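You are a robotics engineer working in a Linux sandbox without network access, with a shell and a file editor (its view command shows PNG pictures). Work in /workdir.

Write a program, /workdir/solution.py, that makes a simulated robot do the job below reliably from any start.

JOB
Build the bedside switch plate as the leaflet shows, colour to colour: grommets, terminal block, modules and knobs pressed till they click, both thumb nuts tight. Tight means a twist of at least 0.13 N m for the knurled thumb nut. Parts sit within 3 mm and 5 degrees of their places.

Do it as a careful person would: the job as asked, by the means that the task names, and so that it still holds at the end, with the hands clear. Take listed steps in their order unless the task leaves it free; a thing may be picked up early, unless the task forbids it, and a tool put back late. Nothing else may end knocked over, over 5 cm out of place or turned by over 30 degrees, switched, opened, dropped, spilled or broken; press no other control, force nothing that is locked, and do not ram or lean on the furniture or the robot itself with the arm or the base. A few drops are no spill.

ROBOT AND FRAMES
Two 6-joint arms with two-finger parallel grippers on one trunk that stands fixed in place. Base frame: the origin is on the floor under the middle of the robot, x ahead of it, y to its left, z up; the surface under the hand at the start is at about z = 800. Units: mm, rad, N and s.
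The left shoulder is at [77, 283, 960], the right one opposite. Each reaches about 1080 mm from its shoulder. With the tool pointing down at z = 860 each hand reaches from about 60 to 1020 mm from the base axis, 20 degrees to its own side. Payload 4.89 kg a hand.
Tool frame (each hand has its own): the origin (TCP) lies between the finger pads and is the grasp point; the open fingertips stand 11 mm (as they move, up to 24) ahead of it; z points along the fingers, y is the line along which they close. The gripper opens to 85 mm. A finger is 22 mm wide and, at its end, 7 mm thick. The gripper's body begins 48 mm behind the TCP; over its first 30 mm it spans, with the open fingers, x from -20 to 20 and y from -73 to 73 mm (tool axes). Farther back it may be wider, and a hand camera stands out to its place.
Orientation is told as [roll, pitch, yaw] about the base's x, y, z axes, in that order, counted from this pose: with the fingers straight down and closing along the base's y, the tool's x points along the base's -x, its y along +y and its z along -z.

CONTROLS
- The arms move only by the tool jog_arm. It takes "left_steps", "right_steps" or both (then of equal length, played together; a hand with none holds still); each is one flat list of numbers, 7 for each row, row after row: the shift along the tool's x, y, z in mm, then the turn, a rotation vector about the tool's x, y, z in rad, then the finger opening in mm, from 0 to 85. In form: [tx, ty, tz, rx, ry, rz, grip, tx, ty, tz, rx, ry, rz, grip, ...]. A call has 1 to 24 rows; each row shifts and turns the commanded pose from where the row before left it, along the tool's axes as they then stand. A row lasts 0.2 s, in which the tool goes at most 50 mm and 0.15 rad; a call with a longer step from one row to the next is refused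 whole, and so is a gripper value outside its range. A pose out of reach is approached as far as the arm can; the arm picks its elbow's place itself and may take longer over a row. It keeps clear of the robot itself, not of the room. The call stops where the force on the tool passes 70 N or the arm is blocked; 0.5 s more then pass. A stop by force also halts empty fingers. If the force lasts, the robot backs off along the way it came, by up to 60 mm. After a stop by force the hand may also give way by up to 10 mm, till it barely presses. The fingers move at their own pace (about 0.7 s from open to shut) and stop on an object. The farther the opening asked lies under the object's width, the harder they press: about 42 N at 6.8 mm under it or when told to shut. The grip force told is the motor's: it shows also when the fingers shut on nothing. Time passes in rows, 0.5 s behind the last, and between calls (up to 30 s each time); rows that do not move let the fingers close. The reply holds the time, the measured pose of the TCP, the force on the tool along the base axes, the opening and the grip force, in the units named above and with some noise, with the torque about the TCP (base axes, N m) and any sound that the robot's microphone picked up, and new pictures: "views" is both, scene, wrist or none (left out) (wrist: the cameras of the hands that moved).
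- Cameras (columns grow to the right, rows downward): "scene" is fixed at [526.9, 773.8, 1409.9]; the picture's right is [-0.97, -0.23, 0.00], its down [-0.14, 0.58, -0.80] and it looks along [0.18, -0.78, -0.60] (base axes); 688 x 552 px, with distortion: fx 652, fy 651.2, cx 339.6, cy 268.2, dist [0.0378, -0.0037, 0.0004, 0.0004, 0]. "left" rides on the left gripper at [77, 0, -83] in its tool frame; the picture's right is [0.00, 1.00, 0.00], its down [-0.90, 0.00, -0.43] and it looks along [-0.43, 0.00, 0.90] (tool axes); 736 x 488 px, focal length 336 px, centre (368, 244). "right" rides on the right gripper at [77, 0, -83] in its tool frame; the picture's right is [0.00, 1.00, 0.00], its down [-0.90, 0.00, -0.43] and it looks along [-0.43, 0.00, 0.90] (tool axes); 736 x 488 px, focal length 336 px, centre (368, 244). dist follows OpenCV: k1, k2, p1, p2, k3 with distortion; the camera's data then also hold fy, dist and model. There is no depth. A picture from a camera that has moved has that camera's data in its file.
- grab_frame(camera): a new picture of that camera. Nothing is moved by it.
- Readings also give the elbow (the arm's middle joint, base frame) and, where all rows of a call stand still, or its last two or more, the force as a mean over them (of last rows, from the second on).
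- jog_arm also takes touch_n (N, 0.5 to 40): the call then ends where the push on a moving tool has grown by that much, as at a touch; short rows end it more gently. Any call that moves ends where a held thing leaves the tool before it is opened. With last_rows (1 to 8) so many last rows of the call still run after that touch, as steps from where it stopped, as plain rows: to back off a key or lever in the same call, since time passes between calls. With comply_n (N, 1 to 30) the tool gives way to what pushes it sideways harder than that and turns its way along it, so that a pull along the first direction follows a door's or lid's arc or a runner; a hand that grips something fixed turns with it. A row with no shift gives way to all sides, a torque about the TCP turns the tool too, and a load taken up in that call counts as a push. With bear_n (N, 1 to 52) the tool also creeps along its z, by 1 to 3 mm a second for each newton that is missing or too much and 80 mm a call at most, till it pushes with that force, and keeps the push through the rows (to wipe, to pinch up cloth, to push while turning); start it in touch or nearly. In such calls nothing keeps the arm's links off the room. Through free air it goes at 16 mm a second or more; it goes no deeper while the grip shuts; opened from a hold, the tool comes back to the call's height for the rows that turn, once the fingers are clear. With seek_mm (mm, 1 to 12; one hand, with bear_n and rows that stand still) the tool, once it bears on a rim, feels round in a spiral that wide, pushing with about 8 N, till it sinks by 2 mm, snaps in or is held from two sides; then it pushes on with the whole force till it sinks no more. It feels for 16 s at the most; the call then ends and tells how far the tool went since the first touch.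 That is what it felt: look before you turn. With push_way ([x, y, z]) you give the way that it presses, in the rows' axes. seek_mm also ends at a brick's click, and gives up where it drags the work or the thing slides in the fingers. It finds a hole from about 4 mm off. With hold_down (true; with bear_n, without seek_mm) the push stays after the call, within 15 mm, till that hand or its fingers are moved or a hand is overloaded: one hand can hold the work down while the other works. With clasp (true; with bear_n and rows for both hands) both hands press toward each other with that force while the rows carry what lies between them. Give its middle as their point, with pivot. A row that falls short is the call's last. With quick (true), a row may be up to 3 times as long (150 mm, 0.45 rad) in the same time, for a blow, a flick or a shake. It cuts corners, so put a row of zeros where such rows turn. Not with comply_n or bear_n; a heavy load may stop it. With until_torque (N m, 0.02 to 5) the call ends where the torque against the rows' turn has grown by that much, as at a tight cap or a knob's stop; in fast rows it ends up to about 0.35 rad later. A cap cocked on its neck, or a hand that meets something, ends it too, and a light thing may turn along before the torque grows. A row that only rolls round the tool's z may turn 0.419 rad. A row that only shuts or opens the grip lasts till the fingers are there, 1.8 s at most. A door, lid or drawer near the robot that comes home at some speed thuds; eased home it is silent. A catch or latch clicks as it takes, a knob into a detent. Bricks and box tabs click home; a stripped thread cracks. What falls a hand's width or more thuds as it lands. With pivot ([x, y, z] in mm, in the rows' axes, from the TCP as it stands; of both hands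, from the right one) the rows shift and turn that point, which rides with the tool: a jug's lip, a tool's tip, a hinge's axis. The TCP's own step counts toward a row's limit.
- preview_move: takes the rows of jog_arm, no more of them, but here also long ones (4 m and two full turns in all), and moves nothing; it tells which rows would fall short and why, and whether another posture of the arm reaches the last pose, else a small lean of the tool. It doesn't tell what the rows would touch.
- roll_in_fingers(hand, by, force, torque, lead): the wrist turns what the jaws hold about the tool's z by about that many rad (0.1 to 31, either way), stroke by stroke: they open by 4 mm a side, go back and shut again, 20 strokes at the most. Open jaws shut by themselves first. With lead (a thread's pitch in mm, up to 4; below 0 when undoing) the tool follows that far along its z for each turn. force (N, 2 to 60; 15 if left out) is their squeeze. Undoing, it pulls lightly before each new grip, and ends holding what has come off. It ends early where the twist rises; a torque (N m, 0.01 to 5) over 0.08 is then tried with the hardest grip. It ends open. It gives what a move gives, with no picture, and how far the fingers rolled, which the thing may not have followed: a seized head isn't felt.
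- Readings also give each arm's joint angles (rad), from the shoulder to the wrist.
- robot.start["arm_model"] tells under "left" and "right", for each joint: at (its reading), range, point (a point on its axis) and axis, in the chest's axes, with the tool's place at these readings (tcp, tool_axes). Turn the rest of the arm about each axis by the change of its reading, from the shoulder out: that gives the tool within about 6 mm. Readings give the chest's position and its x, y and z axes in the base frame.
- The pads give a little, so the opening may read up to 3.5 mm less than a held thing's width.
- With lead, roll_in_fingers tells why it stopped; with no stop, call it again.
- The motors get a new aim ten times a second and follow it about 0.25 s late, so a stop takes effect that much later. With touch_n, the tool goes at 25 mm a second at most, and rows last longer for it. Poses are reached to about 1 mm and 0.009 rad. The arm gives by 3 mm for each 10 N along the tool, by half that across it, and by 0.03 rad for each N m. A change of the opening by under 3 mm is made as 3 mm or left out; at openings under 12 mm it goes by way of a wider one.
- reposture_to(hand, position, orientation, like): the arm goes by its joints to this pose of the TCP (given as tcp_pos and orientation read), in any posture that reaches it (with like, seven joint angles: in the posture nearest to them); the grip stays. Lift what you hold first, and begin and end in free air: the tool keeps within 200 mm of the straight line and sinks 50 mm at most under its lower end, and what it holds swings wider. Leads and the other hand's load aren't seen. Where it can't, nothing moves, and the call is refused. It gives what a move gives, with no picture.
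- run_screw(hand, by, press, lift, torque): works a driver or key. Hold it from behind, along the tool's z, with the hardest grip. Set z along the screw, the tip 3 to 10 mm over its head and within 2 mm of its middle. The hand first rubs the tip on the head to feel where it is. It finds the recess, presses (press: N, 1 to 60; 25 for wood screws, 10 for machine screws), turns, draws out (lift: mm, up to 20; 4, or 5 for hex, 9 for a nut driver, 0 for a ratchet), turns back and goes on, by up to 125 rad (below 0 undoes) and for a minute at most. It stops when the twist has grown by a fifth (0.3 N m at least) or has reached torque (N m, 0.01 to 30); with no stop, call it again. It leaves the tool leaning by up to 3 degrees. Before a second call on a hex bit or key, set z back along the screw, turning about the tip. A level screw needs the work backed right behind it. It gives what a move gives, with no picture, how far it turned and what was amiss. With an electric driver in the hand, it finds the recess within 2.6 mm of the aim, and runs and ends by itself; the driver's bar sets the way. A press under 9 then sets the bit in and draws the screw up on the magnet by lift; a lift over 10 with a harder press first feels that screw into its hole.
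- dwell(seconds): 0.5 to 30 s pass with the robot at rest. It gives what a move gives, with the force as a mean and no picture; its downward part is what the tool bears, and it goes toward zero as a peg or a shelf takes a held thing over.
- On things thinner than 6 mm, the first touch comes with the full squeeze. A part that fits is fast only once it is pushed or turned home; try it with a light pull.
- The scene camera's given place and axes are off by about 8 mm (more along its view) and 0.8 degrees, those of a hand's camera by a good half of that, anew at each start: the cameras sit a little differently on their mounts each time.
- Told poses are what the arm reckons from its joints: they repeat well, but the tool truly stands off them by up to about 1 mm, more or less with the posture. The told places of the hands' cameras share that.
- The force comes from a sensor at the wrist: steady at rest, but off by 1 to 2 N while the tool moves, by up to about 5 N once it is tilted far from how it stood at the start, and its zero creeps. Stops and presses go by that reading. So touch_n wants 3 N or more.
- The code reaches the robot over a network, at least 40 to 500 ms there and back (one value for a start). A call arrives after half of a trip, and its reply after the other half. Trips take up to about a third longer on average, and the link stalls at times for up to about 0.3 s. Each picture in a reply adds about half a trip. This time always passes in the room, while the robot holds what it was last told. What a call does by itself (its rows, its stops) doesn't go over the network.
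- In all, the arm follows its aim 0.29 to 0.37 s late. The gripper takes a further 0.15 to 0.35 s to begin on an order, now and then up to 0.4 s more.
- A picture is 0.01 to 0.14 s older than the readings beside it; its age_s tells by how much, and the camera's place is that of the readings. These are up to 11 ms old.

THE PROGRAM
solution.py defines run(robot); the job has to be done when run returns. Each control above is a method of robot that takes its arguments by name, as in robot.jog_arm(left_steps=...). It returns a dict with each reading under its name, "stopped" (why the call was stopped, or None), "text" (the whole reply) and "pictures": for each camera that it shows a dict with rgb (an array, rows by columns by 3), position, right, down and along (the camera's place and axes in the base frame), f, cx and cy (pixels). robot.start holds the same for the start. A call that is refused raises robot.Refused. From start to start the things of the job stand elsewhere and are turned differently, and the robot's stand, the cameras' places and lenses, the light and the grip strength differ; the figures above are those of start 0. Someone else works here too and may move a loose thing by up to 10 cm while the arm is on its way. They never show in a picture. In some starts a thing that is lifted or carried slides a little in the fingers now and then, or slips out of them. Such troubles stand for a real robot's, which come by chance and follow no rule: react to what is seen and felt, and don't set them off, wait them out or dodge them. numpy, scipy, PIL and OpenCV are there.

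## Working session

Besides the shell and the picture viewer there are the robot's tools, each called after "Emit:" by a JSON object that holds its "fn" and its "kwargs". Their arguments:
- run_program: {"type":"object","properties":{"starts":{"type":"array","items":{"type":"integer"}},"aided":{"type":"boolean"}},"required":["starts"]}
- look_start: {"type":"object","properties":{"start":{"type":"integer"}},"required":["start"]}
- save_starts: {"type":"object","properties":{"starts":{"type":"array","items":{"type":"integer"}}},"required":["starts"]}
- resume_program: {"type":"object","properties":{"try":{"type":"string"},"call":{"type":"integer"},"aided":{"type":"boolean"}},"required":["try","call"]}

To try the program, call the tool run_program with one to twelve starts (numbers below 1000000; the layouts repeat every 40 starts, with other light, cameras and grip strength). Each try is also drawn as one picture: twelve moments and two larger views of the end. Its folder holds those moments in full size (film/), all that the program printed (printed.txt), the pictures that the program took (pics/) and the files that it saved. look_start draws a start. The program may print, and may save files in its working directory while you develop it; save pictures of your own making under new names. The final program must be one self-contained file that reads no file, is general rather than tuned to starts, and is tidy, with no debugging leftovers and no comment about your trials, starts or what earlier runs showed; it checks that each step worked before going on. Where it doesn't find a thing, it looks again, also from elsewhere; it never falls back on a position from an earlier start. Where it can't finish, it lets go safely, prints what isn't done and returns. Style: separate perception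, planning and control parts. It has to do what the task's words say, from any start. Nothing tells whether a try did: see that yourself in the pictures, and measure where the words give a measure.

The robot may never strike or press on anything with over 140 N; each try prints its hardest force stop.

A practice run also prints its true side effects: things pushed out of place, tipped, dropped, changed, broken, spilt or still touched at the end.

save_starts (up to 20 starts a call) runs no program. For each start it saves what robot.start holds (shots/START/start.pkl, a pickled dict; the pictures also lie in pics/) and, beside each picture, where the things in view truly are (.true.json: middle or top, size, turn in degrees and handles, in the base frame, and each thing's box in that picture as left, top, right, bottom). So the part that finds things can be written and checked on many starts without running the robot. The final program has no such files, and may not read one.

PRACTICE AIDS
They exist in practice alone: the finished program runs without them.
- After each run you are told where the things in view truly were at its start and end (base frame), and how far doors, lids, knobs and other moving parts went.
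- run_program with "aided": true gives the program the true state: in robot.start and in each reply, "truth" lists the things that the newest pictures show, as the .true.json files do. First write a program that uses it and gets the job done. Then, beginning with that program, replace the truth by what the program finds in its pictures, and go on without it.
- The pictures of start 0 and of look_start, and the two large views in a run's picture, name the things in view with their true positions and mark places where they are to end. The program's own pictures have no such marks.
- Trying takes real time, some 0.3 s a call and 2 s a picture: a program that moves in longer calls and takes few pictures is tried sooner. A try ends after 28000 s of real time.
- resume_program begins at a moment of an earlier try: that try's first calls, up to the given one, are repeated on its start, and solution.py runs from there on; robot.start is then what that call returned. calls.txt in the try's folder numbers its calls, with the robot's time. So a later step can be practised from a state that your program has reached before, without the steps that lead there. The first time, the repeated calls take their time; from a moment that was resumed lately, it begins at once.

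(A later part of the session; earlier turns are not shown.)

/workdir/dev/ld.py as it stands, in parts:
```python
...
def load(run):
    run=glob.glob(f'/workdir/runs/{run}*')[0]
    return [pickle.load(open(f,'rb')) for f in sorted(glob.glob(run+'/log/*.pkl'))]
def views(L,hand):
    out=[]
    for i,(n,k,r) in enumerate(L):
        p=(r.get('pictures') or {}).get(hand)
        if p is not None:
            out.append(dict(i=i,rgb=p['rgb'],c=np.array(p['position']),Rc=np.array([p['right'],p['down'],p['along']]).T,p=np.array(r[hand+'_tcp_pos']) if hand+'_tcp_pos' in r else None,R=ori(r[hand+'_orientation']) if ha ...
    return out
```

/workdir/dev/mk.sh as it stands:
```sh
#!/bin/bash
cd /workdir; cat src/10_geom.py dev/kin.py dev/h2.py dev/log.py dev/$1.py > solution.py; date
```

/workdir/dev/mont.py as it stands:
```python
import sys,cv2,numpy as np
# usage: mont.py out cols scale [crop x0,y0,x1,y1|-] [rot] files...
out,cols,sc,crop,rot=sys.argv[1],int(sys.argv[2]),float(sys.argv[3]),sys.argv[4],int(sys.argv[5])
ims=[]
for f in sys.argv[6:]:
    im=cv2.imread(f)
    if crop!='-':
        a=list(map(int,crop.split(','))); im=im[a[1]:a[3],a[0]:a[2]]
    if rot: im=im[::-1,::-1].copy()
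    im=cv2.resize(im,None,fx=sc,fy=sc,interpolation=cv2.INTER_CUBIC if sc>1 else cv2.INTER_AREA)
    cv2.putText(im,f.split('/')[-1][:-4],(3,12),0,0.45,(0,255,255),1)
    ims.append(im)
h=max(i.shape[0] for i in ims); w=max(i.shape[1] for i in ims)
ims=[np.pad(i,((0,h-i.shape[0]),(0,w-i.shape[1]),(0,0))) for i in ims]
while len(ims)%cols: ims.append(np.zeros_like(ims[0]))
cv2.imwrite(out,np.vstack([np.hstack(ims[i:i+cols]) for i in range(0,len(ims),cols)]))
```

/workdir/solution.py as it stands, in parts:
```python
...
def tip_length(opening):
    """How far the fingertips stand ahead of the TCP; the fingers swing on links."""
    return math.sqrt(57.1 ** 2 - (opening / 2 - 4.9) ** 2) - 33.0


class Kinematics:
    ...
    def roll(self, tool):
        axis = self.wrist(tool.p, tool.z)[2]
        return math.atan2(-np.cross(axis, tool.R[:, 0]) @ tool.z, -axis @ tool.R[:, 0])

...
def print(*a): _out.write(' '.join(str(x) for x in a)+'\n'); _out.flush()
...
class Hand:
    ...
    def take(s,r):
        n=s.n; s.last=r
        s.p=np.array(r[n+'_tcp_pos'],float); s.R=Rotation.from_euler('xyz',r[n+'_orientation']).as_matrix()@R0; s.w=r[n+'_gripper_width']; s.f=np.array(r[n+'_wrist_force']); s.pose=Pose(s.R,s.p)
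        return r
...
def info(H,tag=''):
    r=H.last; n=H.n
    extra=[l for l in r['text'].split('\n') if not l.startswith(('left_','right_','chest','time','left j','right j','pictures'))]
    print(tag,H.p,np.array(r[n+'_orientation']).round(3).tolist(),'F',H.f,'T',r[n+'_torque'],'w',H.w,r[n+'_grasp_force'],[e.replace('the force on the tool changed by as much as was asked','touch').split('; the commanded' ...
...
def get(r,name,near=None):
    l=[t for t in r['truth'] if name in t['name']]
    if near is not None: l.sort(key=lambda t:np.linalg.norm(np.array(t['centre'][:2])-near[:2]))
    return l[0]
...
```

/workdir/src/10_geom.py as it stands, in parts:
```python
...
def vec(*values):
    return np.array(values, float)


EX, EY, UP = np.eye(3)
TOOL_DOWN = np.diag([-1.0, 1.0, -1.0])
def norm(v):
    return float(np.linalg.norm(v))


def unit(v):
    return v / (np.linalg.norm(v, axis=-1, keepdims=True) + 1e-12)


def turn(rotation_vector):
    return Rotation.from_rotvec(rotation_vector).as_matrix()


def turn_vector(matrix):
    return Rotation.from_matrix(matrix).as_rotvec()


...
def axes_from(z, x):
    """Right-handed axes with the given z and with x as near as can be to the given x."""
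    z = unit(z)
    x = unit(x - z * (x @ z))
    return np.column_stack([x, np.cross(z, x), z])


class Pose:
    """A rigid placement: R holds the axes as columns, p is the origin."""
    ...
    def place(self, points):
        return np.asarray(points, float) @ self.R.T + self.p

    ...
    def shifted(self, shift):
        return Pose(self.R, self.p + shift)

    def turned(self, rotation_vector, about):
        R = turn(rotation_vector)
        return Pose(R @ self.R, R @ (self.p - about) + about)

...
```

View /workdir/pics/m.png

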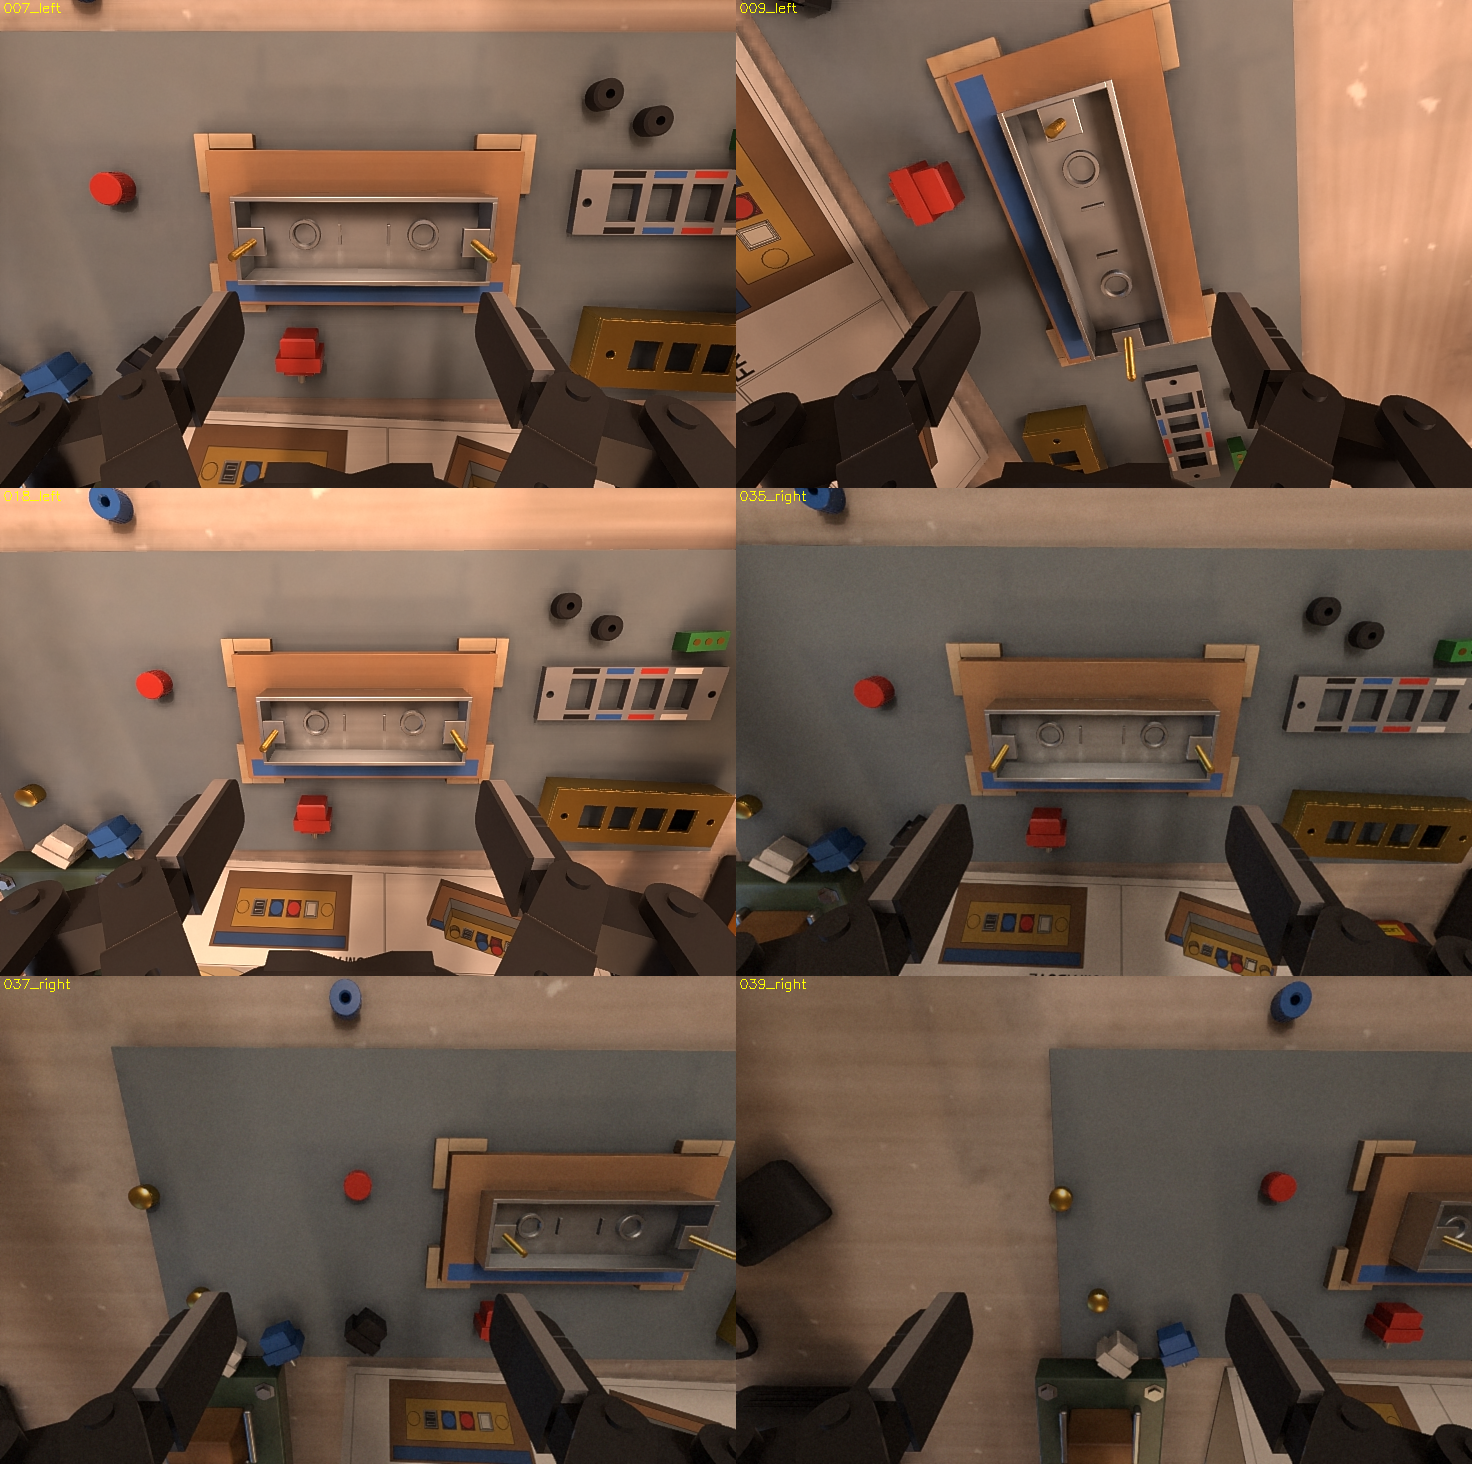

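```bash
cd /workdir && python3 dev/mont.py pics/m.png 2 1 - 0 runs/015_start11/pics/0{37,39}_*.png runs/015_start17/pics/0{37,39}_*.png runs/015_start29/pics/0{37,39}_*.png
```

```text
[ WARN:0@0.009] global loadsave.cpp:275 findDecoder imread_('runs/015_start11/pics/037_*.png'): can't open/read file: check file path/integrity
Traceback (most recent call last):
  File "/workdir/dev/mont.py", line 10, in <module>
    im=cv2.resize(im,None,fx=sc,fy=sc,interpolation=cv2.INTER_CUBIC if sc>1 else cv2.INTER_AREA)
cv2.error: OpenCV(4.12.0) /io/opencv/modules/imgproc/src/resize.cpp:4208: error: (-215:Assertion failed) !ssize.empty() in function 'resize'
```

View /workdir/pics/m.png

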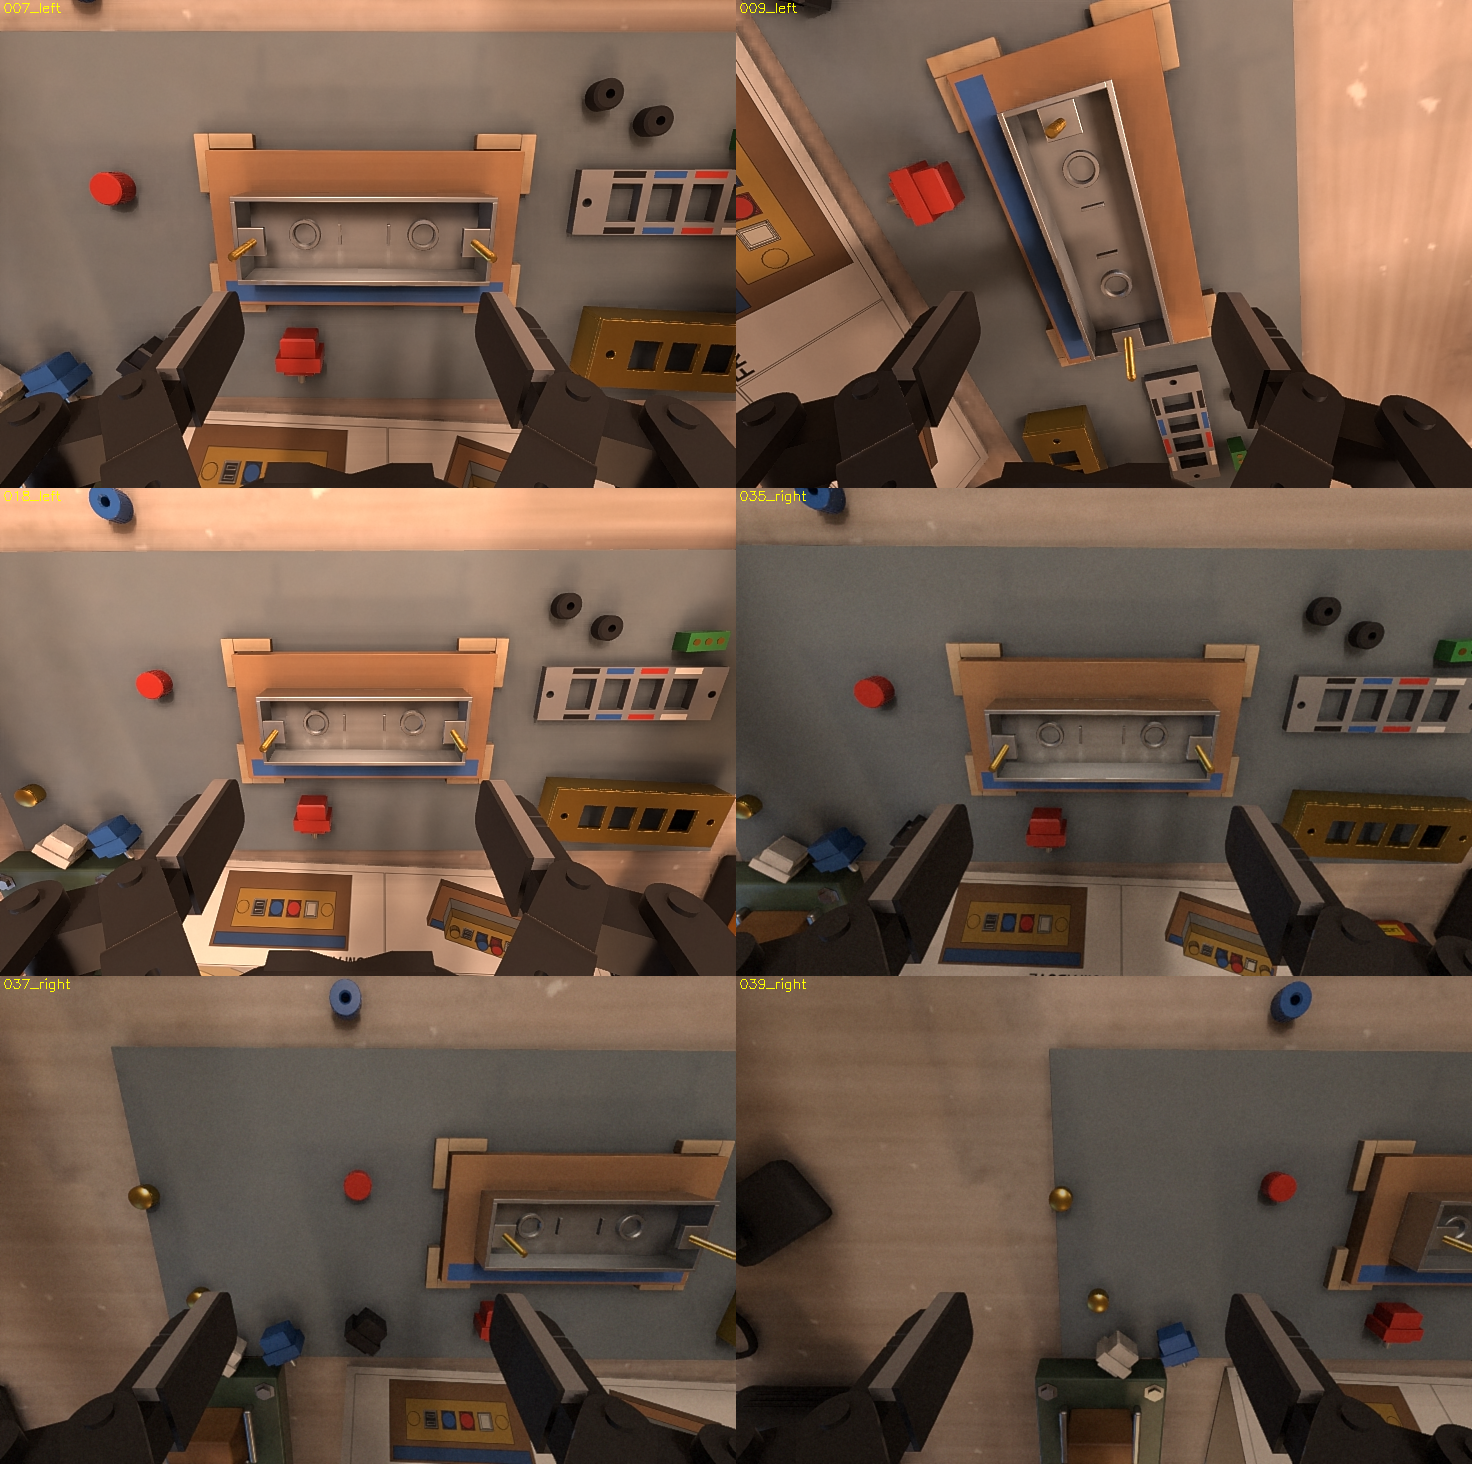

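```bash
cd /workdir && rm pics/m.png; python3 dev/mont.py pics/m.png 2 0.8 - 0 $(for s in 11 17 29; do ls runs/015_start$s/pics/*_right.png | tail -2; done)
```

```text
(no output)
```

View /workdir/pics/m.png

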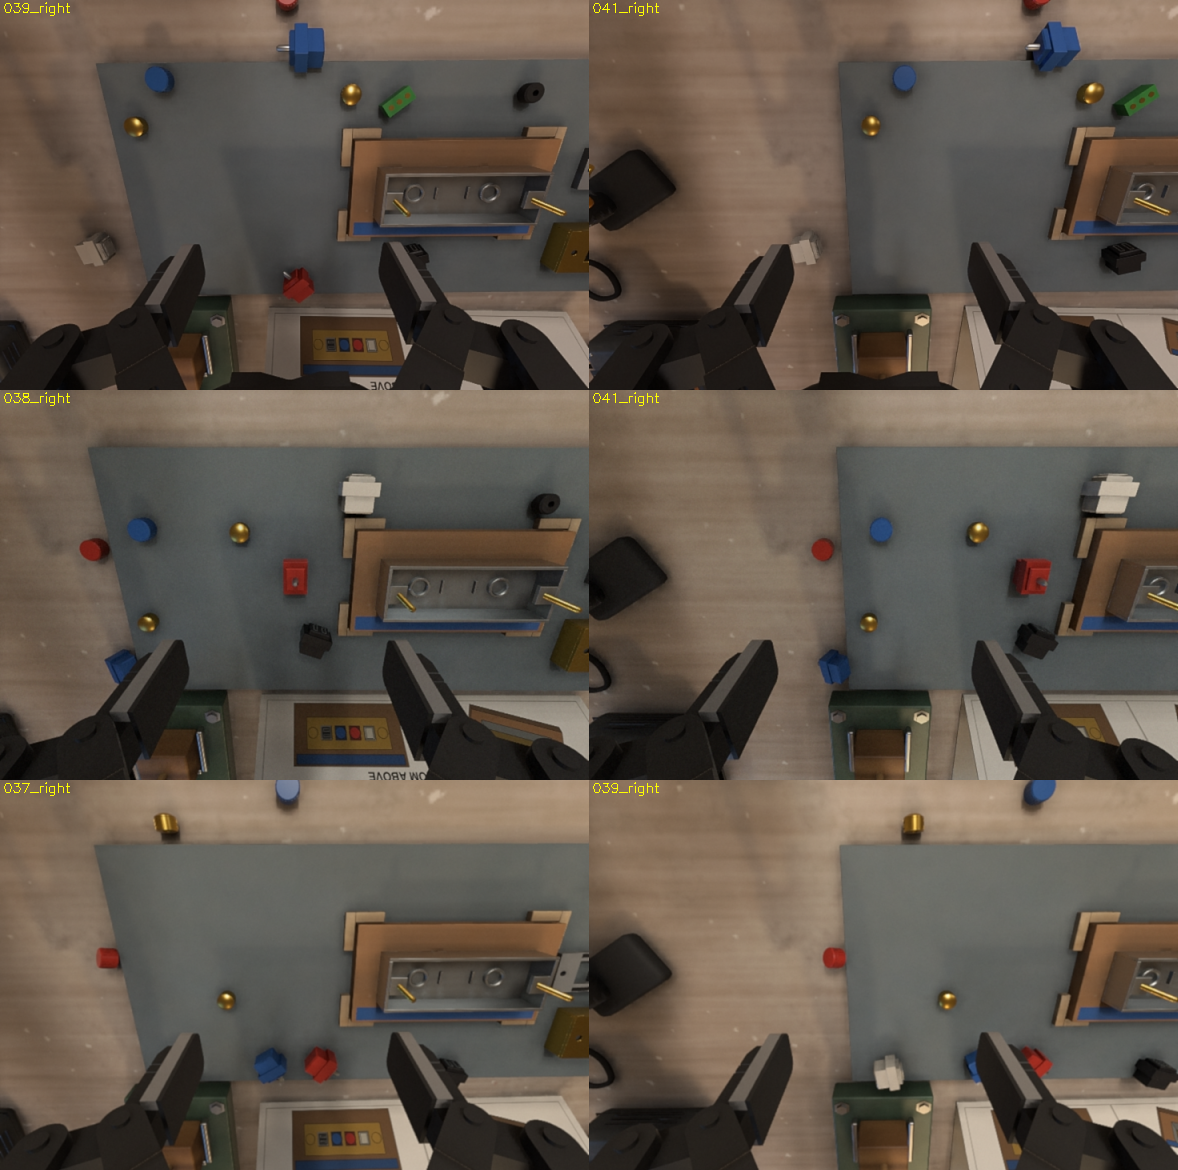

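```bash
cd /workdir
python3 - <<'E'
s=open('src/10_geom.py').read()
s=s.rstrip()+'''


class Solids:
    """Boxes and cylinders, stacked so that many points are tested against them at once."""

    def __init__(self, axes=(), middles=(), halves=(), rounds=()):
        self.axes = np.reshape(axes, (-1, 3, 3))
        self.middles = np.reshape(middles, (-1, 3))
        self.halves = np.reshape(halves, (-1, 3))
        self.rounds = np.array(rounds, bool)

    def __add__(self, other):
        return Solids(*map(np.concatenate, zip(self._arrays(), other._arrays())))

    def _arrays(self):
        return self.axes, self.middles, self.halves, self.rounds

    def _local(self, points):
        return (points[None] - self.middles[:, None]) @ self.axes

    def at(self, pose):
        return Solids(pose.R @ self.axes, pose.place(self.middles), self.halves, self.rounds)

    def grown(self, margin):
        return Solids(self.axes, self.middles, self.halves + margin, self.rounds)

    def near(self, point, radius):
        keep = self._distances(point[None])[:, 0] < radius
        return Solids(*(array[keep] for array in self._arrays()))

    def _distances(self, points):
        local = self._local(points)
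        over = np.abs(local) - self.halves[:, None]
        radial = np.hypot(local[self.rounds, :, 0], local[self.rounds, :, 1])
        over[self.rounds, :, 0] = radial - self.halves[self.rounds, :1]
        over[self.rounds, :, 1] = -np.inf
        return np.linalg.norm(np.maximum(over, 0), axis=2) + np.minimum(over.max(2), 0)

    def distance(self, points):
        """Each point's distance from the nearest solid; below zero inside one."""
        return self._distances(points).min(0, initial=np.inf)

    def hide(self, points, eye):
        """Which points have a solid between them and the eye."""
        start = self._local(points)
        ray = unit(self._local(eye[None]) - start) + 1e-9
        low, high = (-self.halves[:, None] - start) / ray, (self.halves[:, None] - start) / ray
        enter, leave = np.minimum(low, high).max(2), np.maximum(low, high).min(2)
        flat_start, flat_ray = start[self.rounds, :, :2], ray[self.rounds, :, :2]
        a, b = (flat_ray ** 2).sum(2), (flat_start * flat_ray).sum(2)
        c = (flat_start ** 2).sum(2) - self.halves[self.rounds, :1] ** 2
        root = np.sqrt(np.maximum(b * b - a * c, 0))
        enter[self.rounds] = np.maximum(enter[self.rounds], (-b - root) / a)
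        leave[self.rounds] = np.minimum(leave[self.rounds], (-b + root) / a)
        length = np.linalg.norm(eye - points, axis=1)
        return (np.minimum(leave, length) - np.maximum(enter, 0) > 0.3).any(0)


def span(x, y, z):
    """The box that spans these three ranges."""
    ranges = np.array([x, y, z], float)
    return Solids(np.eye(3), ranges.mean(1), np.abs(np.diff(ranges)) / 2, [False])


def slab(size_x, size_y, z, x=0, y=0):
    return span((x - size_x / 2, x + size_x / 2), (y - size_y / 2, y + size_y / 2), z)


def drum(diameter, z, x=0, y=0):
    box = slab(diameter, diameter, z, x, y)
    return Solids(box.axes, box.middles, box.halves, [True])


def joined(solids):
    return sum(solids, Solids())


def rectangle(size_x, size_y, z, x=0, y=0):
    """The sides of a level rectangle, as pairs of end points."""
    corners = vec(x, y, z) + vec((1, 1, 0), (-1, 1, 0), (-1, -1, 0), (1, -1, 0)) * (size_x / 2, size_y / 2, 0)
    return list(zip(corners, np.roll(corners, 1, 0)))


def circle(diameter, z, x=0, y=0):
    """A level circle, as short tangents given by their end points."""
    count = max(10, round(1.5 * diameter))
    angles = np.arange(count) * 2 * math.pi / count
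    outward = np.column_stack([np.cos(angles), np.sin(angles), 0 * angles])
    points, along = vec(x, y, z) + outward * diameter / 2, np.cross(UP, outward) * 0.1
    return list(zip(points - along, points + along))
'''
open('src/10_geom.py','w').write(s)
E
cat > src/20_kit.py <<'E'


# ======================================================================================
# The kit
# ======================================================================================

class Shape:
    """What a thing looks like: solids, lines drawn on them, and spots of a known colour."""

    def __init__(self, solids, lines=(), spots=(), spacing=2.0):
        self.solids, self.spots, self.spacing = solids, list(spots), spacing
        self.low = (solids.middles - solids.halves).min(0)
        self.high = (solids.middles + solids.halves).max(0)
        self.middle = (self.low + self.high) / 2
        self.radius = norm(self.high - self.middle)
        lines = list(lines)
        for (x, y, z), (a, b, c), is_round in zip(solids.middles, solids.halves, solids.rounds):
            if is_round:
                lines += circle(2 * a, z - c, x, y) + circle(2 * a, z + c, x, y)
            else:
                bottom, top = rectangle(2 * a, 2 * b, z - c, x, y), rectangle(2 * a, 2 * b, z + c, x, y)
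                lines += bottom + top + [(below[0], above[0]) for below, above in zip(bottom, top)]
        self.points, self.tangents = self._sampled(lines)

    def _sampled(self, lines):
        points, tangents = [np.zeros((0, 3))], [np.zeros((0, 3))]
        for a, b in lines:
            count = max(1, int(norm(b - a) / self.spacing))
            points.append(a + np.outer((np.arange(count) + 0.5) / count, b - a))
            tangents.append(np.tile(unit(b - a), (count, 1)))
        return np.vstack(points), np.vstack(tangents)

    def edges(self, eye):
        """Points and tangents of the edges that the shape does not itself hide from this eye."""
        flanks = []
        for middle, half in zip(self.solids.middles[self.solids.rounds], self.solids.halves[self.solids.rounds]):
            toward = (eye - middle) * (1, 1, 0)
            if norm(toward) > 1.5 * half[0]:
                for sign in (-1, 1):
                    flank = middle + turn(UP * sign * math.acos(half[0] / norm(toward))) @ unit(toward) * half[0]
                    flanks.append((flank - UP * half[2], flank + UP * half[2]))
        points, tangents = self._sampled(flanks)
        points, tangents = np.vstack([self.points, points]), np.vstack([self.tangents, tangents])
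        shown = ~self.solids.hide(points, eye)
        return points[shown], tangents[shown]


# Heights in the back box's frame, whose origin is the middle of its floor; x points to the stripe.
TABLE, BOARD, BASE, RIM, STUD_TOP = -33.0, -21.0, -3.0, 25.0, 58.0
STUDS = (68, -68)
SLOTS = {"white": 42, "red": 14, "blue": -14, "black": -42}

BACK_BOX = Shape(
    joined([slab(110, 210, (BOARD, BASE)), slab(54, 158, (BASE, 0))]
           + [slab(2.5, 160, (BASE, RIM), x=x) for x in (-26.75, 26.75)]
           + [slab(56, 2.5, (BASE, RIM), y=y) for y in (-78.75, 78.75)]
           + [drum(5, (RIM, STUD_TOP), y=y) for y in STUDS]),
    lines=rectangle(16, 200, BASE, x=44), spacing=4.0)
E
cat > src/30_perception.py <<'E'


# ======================================================================================
# Perception
# ======================================================================================

def tip_length(opening):
    """How far the fingertips stand ahead of the TCP; the fingers swing on links."""
    return math.sqrt(57.1 ** 2 - (opening / 2 - 4.9) ** 2) - 33.0


def gripper_solids(opening):
    tip, inner = tip_length(opening), opening / 2
    fingers = [span((-half, half), (side * inner, side * (inner + thick)), (tip - back, tip - front))
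               for side in (-1, 1)
               for half, thick, back, front in ((11, 7.5, 38, 0), (12, 18, 45, 22), (19.5, 33, 95, 38))]
    return joined(fingers) + slab(76, 90, (-150, -62))


class Mount:
    """How a hand camera truly sits, seen from where the robot tells it to be."""

    def __init__(self):
        self.error = Pose()


class View:
    """One picture from a hand camera."""

    def __init__(self, picture, mount, tool, opening):
        self.told = Pose(axes_from(vec(*picture["along"]), vec(*picture["right"])), picture["position"])
        self.mount, self.tool = mount, tool
        self.focal, self.centre = picture["f"], vec(picture["cx"], picture["cy"])
        self.rgb = np.array(picture["rgb"], np.uint8)
        self.size = vec(*self.rgb.shape[1::-1])
        self.gripper = gripper_solids(opening).grown(1.5).at(tool)
        tone = cv2.GaussianBlur(16 * np.sqrt(self.rgb.astype(np.float32) + 4), (0, 0), 0.7)
        dx, dy = (cv2.Scharr(tone, -1, *order, scale=1 / 32) for order in ((1, 0), (0, 1)))
        self.slopes = np.dstack([(dx * dx).mean(2), (dx * dy).mean(2), (dy * dy).mean(2)])
        self.grain = max(0.6, 4 * float(np.median(self.slopes[::4, ::4, 0] + self.slopes[::4, ::4, 2])))

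    @property
    def camera(self):
        return self.told @ self.mount.error

    def project(self, points):
        local = self.camera.local(points)
        return local[..., :2] / np.maximum(local[..., 2:], 1) * self.focal + self.centre

    def rays(self, pixels):
        flat = (np.asarray(pixels, float) - self.centre) / self.focal
        return unit(np.concatenate([flat, np.ones_like(flat[..., :1])], -1) @ self.camera.R.T)

    def shows(self, points, others):
        pixels = self.project(points)
        inside = ((pixels > 3) & (pixels < self.size - 4)).all(1)
        return inside & ~(others + self.gripper).hide(points, self.camera.p)

    def read(self, image, pixels):
        """The image's values at a two-dimensional array of pixel places."""
        places = (pixels - 0.5).astype(np.float32)
        return cv2.remap(image, places, None, cv2.INTER_LINEAR, borderMode=cv2.BORDER_REPLICATE)

    def edge_power(self, pixels, normals):
        """The squared slope across the edges with these normals, and how edge-like it is (0 to 1)."""
        slopes = self.read(self.slopes, pixels)
        x, y = normals[:, :1], normals[:, 1:]
        across = np.maximum(slopes[..., 0] * x * x + 2 * slopes[..., 1] * x * y + slopes[..., 2] * y * y, 0)
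        along = np.maximum(slopes[..., 0] + slopes[..., 2] - across, 0)
        return across, across / (across + 4 * along + self.grain)


class Trace:
    """A shape's edges in one view, each with the picture's edges that lie near it."""

    def __init__(self, view, shape, pose, others):
        self.view = view
        points, tangents = shape.edges(pose.local(view.camera.p))
        points, tangents = pose.place(points), tangents @ pose.R.T
        shown = view.shows(points, others)
        self.points = points[shown]
        self.pixels = view.project(self.points)
        along = unit(view.project(self.points + 0.1 * tangents[shown]) - self.pixels)
        self.normals = np.column_stack([-along[:, 1], along[:, 0]])

    def peaks(self, reach, shift=0):
        """Offsets along the normals and strengths of the picture's edges within reach."""
        steps = np.arange(-math.ceil(reach) - 1, math.ceil(reach) + 2)
        places = (self.pixels + shift)[:, None] + self.normals[:, None] * steps[:, None]
        power, strength = self.view.edge_power(places, self.normals)
        level = np.log(power + 1e-3)
        before, here, after = level[:, :-2], level[:, 1:-1], level[:, 2:]
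        is_peak = (here > before) & (here >= after)
        fraction = np.where(is_peak, (after - before) / (4 * here - 2 * before - 2 * after + 1e-6), 0)
        return steps[1:-1] + fraction + (self.normals * shift).sum(1)[:, None], strength[:, 1:-1] * is_peak

    def best_shift(self, reach):
        """The shift in the picture, within reach, that lays the most edges on edges."""
        steps = np.arange(-reach, reach + 0.1, 1.0)
        shifts = np.stack(np.meshgrid(steps, steps), -1).reshape(-1, 2)
        strength = self.view.edge_power(self.pixels[:, None] + shifts, self.normals)[1]
        return shifts[strength.sum(0).argmax()]

    def sensitivity(self, about):
        """Pixels along each normal for a shift and a turn of the shape, and of the camera."""
        camera = self.view.camera
        local = camera.local(self.points)
        inward = -(self.normals * local[:, :2]).sum(1) / local[:, 2]
        seen = np.column_stack([self.normals, inward]) * self.view.focal / local[:, 2:]
        world = seen @ camera.R.T
        return np.hstack([world, np.cross(self.points - about, world), -seen, -np.cross(local, seen)])

    def support(self):
        offsets, strengths = self.peaks(2)
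        return (strengths * np.exp(-0.5 * (offsets / 0.9) ** 2)).max(1)


def belief(shift, tilt, axes=np.eye(3)):
    """The weight of a guess at a pose, from its spreads in mm and rad along and about the axes."""
    both = np.kron(np.eye(2), axes)
    return both @ np.diag(1 / np.hstack([np.ones(3) * shift, np.ones(3) * tilt]) ** 2) @ both.T


def fit(shape, guess, weight, views, others, reaches=(5, 3, 2), search=0, mount=None, start=None):
    """Moves a shape from a guess till its edges lie on those in the views.

    With search, each view is first matched by a shift of up to so many pixels.
    With mount, that camera's error is solved for as well.
    """
    pose, anchor = start or guess, guess.place(shape.middle)
    size = 12 if mount else 6
    prior = np.zeros((12, 12))
    prior[:6, :6], prior[6:, 6:] = weight, belief(5, 0.01)
    prior = prior[:size, :size]
    for reach in reaches:
        about = pose.place(shape.middle)
        traces = [trace for trace in (Trace(view, shape, pose, others) for view in views) if len(trace.points) > 5]
        if not traces:
            break
        shifts = [trace.best_shift(search) if search else np.zeros(2) for trace in traces]
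        offsets, strengths = map(np.vstack, zip(*(trace.peaks(reach, shift) for trace, shift in zip(traces, shifts))))
        rows = np.vstack([trace.sensitivity(about) for trace in traces])[:, :size]
        expected = np.hstack([trace.normals @ shift for trace, shift in zip(traces, shifts)])
        strayed = np.hstack([about - anchor, turn_vector(pose.R @ guess.R.T)]
                            + ([mount.error.p, turn_vector(mount.error.R)] if mount else []))
        for spread in np.geomspace(0.6 * reach, max(0.25 * reach, 0.6), 5):
            pull = strengths * np.exp(-0.5 * ((offsets - expected[:, None]) / spread) ** 2)
            share = pull / (pull.sum(1, keepdims=True) + 0.15)
            step = np.linalg.solve(rows.T @ (rows * share.sum(1)[:, None]) + prior,
                                   rows.T @ (share * offsets).sum(1) - prior @ strayed)
            expected = rows @ step
        pose, search = pose.turned(step[3:6], about).shifted(step[:3]), 0
        if mount:
            mount.error = mount.error @ Pose(turn(step[9:]), step[6:9])
    return pose
E
cat > dev/lib.py <<'E'
import glob,pickle,json,time,sys,os
for _f in sorted(glob.glob('/workdir/src/*.py')): exec(compile(open(_f).read(),_f,'exec'))
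np.set_printoptions(suppress=True,linewidth=200,precision=2)
cv2.setNumThreads(1)
def load(run):
    run=glob.glob(f'/workdir/runs/{run}*')[0]
    return [pickle.load(open(f,'rb')) for f in sorted(glob.glob(run+'/log/*.pkl'))]
def tool_of(r,h): return Pose(Rotation.from_euler('xyz',r[h+'_orientation']).as_matrix()@TOOL_DOWN,r[h+'_tcp_pos'])
def views_of(L,h,mount):
    out=[];last=None
    for i,(n,k,r) in enumerate(L):
        if h+'_tcp_pos' in r: last=r
        p=(r.get('pictures') or {}).get(h)
        if p is not None:
            v=View(p,mount,tool_of(last,h),last[h+'_gripper_width']); v.i=i; v.truth=r.get('truth'); out.append(v)
    return out
def overlay(view,items,others=None,sc=3,pad=15,crop=True):
    pts=[]
    for shape,pose in items:
        t=Trace(view,shape,pose,others or Solids())
        if len(t.points): pts.append((t.pixels,t.support()))
    if not pts: return np.zeros((10,10,3),np.uint8)
    P=np.vstack([p for p,_ in pts]); S=np.hstack([s for _,s in pts])
    a=np.maximum(P.min(0)-pad,0).astype(int); b=np.minimum(P.max(0)+pad,view.size).astype(int)
    if not crop: a=np.array([0,0]); b=view.size.astype(int)
    if sc>20: sc=sc/max(b-a)
    im=cv2.resize(view.rgb[a[1]:b[1],a[0]:b[0],::-1].copy(),None,fx=sc,fy=sc,interpolation=cv2.INTER_CUBIC)
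    for p,s in zip(P,S): cv2.circle(im,tuple(np.round(((p-a)*sc-0.5)*16).astype(int)),14,(0,255,0) if s>.5 else (255,0,255),-1,cv2.LINE_AA,4)
    return im
def sheet(ims,cols,out='/workdir/pics/m.png',labels=None):
    h=max(i.shape[0] for i in ims); w=max(i.shape[1] for i in ims)
    ims=[np.pad(i,((0,h-i.shape[0]),(0,w-i.shape[1]),(0,0))) for i in ims]
    for i,l in zip(ims,labels or []): cv2.putText(i,l,(2,11),0,0.4,(0,255,255),1)
    while len(ims)%cols: ims.append(np.zeros_like(ims[0]))
    cv2.imwrite(out,np.vstack([np.hstack(ims[i:i+cols]) for i in range(0,len(ims),cols)]))
def truths(L):
    T={}
    for n,k,r in L:
        for t in r.get('truth') or []: T[(t['name'],tuple(np.round(np.array(t.get('centre',[0,0,0]))/8)))]=t
    return list(T.values())
E
cat > dev/t1.py <<'E'
exec(open('/workdir/dev/lib.py').read())
ims=[]
for s in (6,11,17,29):
    L=load(f'015_start{s}'); T=truths(L)
    B=[t for t in T if 'back box' in t['name']][0]
    if s==6: print(B)
    g=Pose(None,[*B['centre'][:2],833])
    for h in ('left','right'):
        m=Mount(); V=views_of(L,h,m); V=V[3:7] if h=='left' else V[1:5]
        t0=time.time()
        w=belief((10,10,1),(.003,.003,.02))
        p=fit(BACK_BOX,g,w,V,Solids(),reaches=(4,4,3,2,2),search=22,mount=m)
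        print(s,h,p.p-g.p,turn_vector(p.R)*1000,'mount',m.error.p,turn_vector(m.error.R)*1000,np.array([Trace(v,BACK_BOX,p,Solids()).support().mean() for v in V]),'grain %.1f'%V[0].grain,'%.1fs'%(time.time()-t0))
        if s==6 and h=='left': ims=[overlay(v,[(BACK_BOX,p)],sc=2.2) for v in (V[0],V[1])]
sheet(ims,2)
E
python3 dev/t1.py
```

```text
{'name': 'mounted steel back box', 'centre': [800.0, 90.0, 851.0], 'size': [210.0, 110.0, 79.0], 'yaw': -90.0, 'tilt': 0, 'foot_top_z': [812.0, 891.0]}
6 left [ 0.17 -1.14  0.04] [-1.54  1.05  8.29] mount [ 2.51  3.28 -3.29] [ -6.11   0.33 -10.11] [0.71 0.74 0.75 0.63] grain 1.5 0.2s
6 right [ 1.14  0.07 -0.46] [-1.21  1.26  1.1 ] mount [ 1.45 -0.33  6.69] [20.52 -0.62 -6.44] [0.64 0.69 0.62 0.52] grain 4.6 0.2s
11 left [-0.2  -0.14 -0.11] [1.11 0.66 7.35] mount [ 0.15 -9.14  0.32] [ 5.23  6.64 -8.09] [0.7  0.66 0.67 0.6 ] grain 2.4 0.2s
11 right [1.87 1.13 0.62] [  6.09 -13.31 -14.98] mount [ 3.15 -2.75 -6.27] [-5.36 -7.95 21.74] [0.48 0.47 0.42 0.43] grain 1.5 0.2s
17 left [ 0.31 -0.19 -0.06] [0.87 2.22 2.59] mount [ 5.05 -1.91 -3.99] [ 2.14  7.4  -3.55] [0.66 0.67 0.65 0.51] grain 3.6 0.2s
17 right [ 0.65  0.23 -1.51] [ 1.74  3.9  -5.61] mount [ 4.79 -1.64  3.26] [ 4.75 -6.89  2.4 ] [0.68 0.7  0.66 0.53] grain 3.0 0.2s
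29 left [ 0.13  1.1  -0.83] [1.13 3.01 8.63] mount [ 0.06 -1.66 -0.79] [-0.42  0.9  -8.98] [0.69 0.68 0.68 0.61] grain 4.7 0.2s
29 right [-0.32  1.58 -0.53] [-5.66  8.22 11.65] mount [-3.25 -1.72 -4.15] [13.66 16.08 -6.82] [0.61 0.62 0.5  0.52] grain 1.5 0.2s
```

View /workdir/pics/m.png

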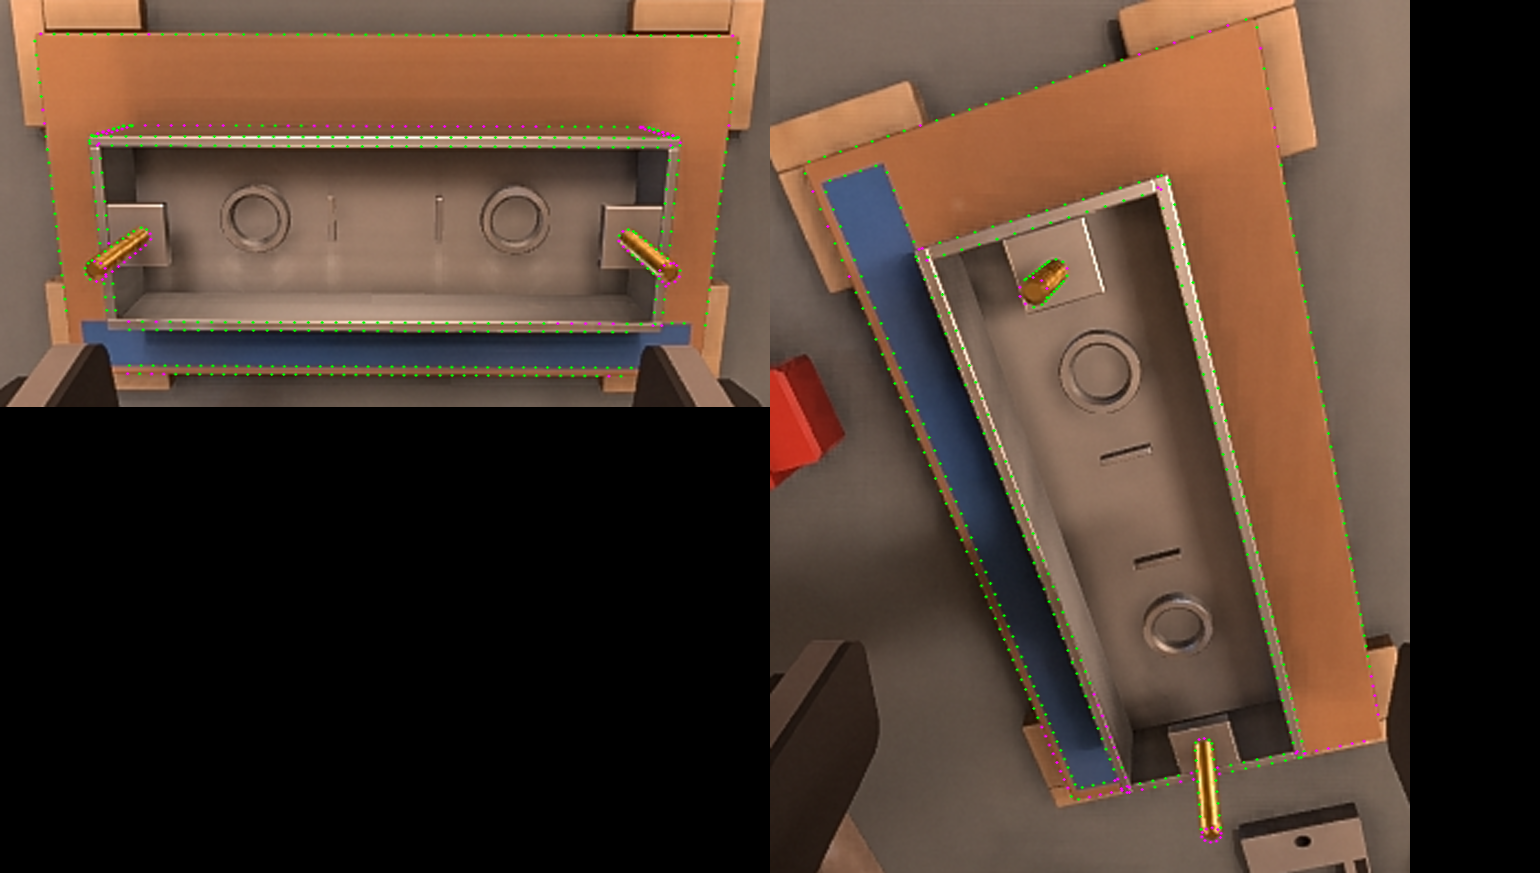

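```bash
cd /workdir && cat > dev/dims.py <<'E'
def refine_dims(make,P,data,free,iters=6,w=None,reach=2,others=lambda v:Solids(),step=0.05):
    """data: list of [view,pose]; joint GN over dims and per-item poses (items may share nothing)."""
    P=dict(P)
    for it in range(iters):
        sh=make(**P); H=np.eye(len(free))/3**2; g=np.zeros(len(free))
        alt=[make(**{**P,k:P[k]+step}) for k in free]
        tot=[]
        for d in data:
            V,pose=d[0],d[1]
            ww=d[2] if len(d)>2 else w
            d[1]=pose=fit(sh,pose,ww,V,others(V[0]),reaches=(2,2))
            R=[];Y=[];W=[]
            for v in V:
                t=Trace(v,sh,pose,others(v))
                if len(t.points)<6: continue
                o,s=t.peaks(reach); pull=s*np.exp(-.5*(o/0.9)**2); share=pull/(pull.sum(1,keepdims=True)+.15)
                wt=share.sum(1); y=(share*o).sum(1)/(wt+1e-9)
                loc=pose.local(t.points); cols=[]
                for a in alt:
                    ep,et=a.edges(pose.local(v.camera.p))
                    D=np.linalg.norm(loc[:,None]-ep[None],axis=2); j=D.argmin(1); dm=D.min(1)
                    c=((v.project(pose.place(ep[j]))-t.pixels)*t.normals).sum(1)/step
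                    c[dm>2*step]=0; cols.append(c)
                R.append(np.hstack([t.sensitivity(pose.place(sh.middle))[:,:6],np.array(cols).T])); Y.append(y); W.append(wt); tot.append(t.support().mean())
            if not R: continue
            R=np.vstack(R);Y=np.hstack(Y);W=np.hstack(W)
            A=R.T@(R*W[:,None]); b=R.T@(W*Y); A[:6,:6]+=ww
            K=np.linalg.solve(A[:6,:6],np.c_[A[:6,6:],b[:6]])
            H+=A[6:,6:]-A[6:,:6]@K[:,:-1]; g+=b[6:]-A[6:,:6]@K[:,-1]
        x=np.linalg.solve(H,g)
        for k,dx in zip(free,x): P[k]+=float(np.clip(1.3*dx,-.6,.6))
    sd=np.sqrt(np.diag(np.linalg.inv(H)))
    print('support %.3f'%np.mean(tot),' '.join('%s=%.2f(%.2f)'%(k,P[k],s) for k,s in zip(free,sd)))
    return P
E
cat > dev/t2.py <<'E'
exec(open('/workdir/dev/lib.py').read()); exec(open('/workdir/dev/dims.py').read())
def make(bx,by,bz,ox,oy,ix,iy,rim,sd,sy,st,px,pw,pl,lx,ly,lz,ro,ri,rz,ry,cy,cx,cz,fz):
    return Shape(joined([slab(bx,by,(BOARD,bz)),slab(ix+1,iy+1,(bz,fz))]
      +[span((s*ix/2,s*ox/2),(-oy/2,oy/2),(bz,rim)) for s in (-1,1)]
      +[span((-ox/2,ox/2),(s*iy/2,s*oy/2),(bz,rim)) for s in (-1,1)]
      +[span((-lx/2,lx/2),(s*ly,s*iy/2),(lz,rim)) for s in (-1,1)]
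      +[slab(cx,1.5,(fz,cz),y=s*cy) for s in (-1,1)]
      +[drum(ro,(fz,rz),y=s*ry) for s in (-1,1)]
      +[drum(sd,(rim,st),y=s*sy) for s in (-1,1)]),lines=rectangle(pw,pl,bz,x=px)+circle(ri,rz,y=ry)+circle(ri,rz,y=-ry),spacing=3.)
P=dict(bx=110,by=210,bz=-3,ox=56,oy=160,ix=51,iy=155,rim=25,sd=5,sy=68,st=58,px=44,pw=16,pl=200,lx=18,ly=60,lz=22,ro=21,ri=16,rz=2,ry=40,cy=16.5,cx=14,cz=3,fz=0)
data=[]
for s in (6,11,17,29):
    L=load(f'015_start{s}'); T=truths(L)
    B=[t for t in T if 'back box' in t['name']][0]
    g=Pose(None,[*B['centre'][:2],833])
    for h in ('left','right'):
        m=Mount(); V=views_of(L,h,m); V=V[3:7] if h=='left' else V[1:5]
        p=fit(BACK_BOX,g,belief((10,10,1),(.003,.003,.02)),V,Solids(),reaches=(4,4,3,2,2),search=22,mount=m)
        for v in V:
            q=fit(BACK_BOX,p,belief(5,.03),[v],Solids(),reaches=(4,3,2,2),search=6)
            data.append([[v],q])
P=refine_dims(make,P,data,[k for k in P if k not in('rim','by')],iters=10,w=belief(5,.03))
sh=make(**P)
sheet([overlay(data[i][0][0],[(sh,data[i][1])],sc=760) for i in (1,10,19,28)],2)
E
time python3 dev/t2.py
```

```text
support 0.675 bx=110.07(0.03) bz=-2.94(0.04) ox=56.34(0.02) oy=159.64(0.04) ix=49.93(0.03) iy=154.39(0.05) sd=4.56(0.03) sy=67.98(0.03) st=56.82(0.07) px=44.25(0.03) pw=15.92(0.05) pl=200.46(0.09) lx=18.20(0.05) ly=61.26(0.03) lz=22.26(0.09) ro=19.94(0.03) ri=15.76(0.04) rz=3.61(0.05) ry=39.85(0.02) cy=16.73(0.03) cx=14.05(0.12) cz=0.01(3.00) fz=0.42(0.08)
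real	3m58.473s
user	3m57.829s
sys	0m0.671s
```

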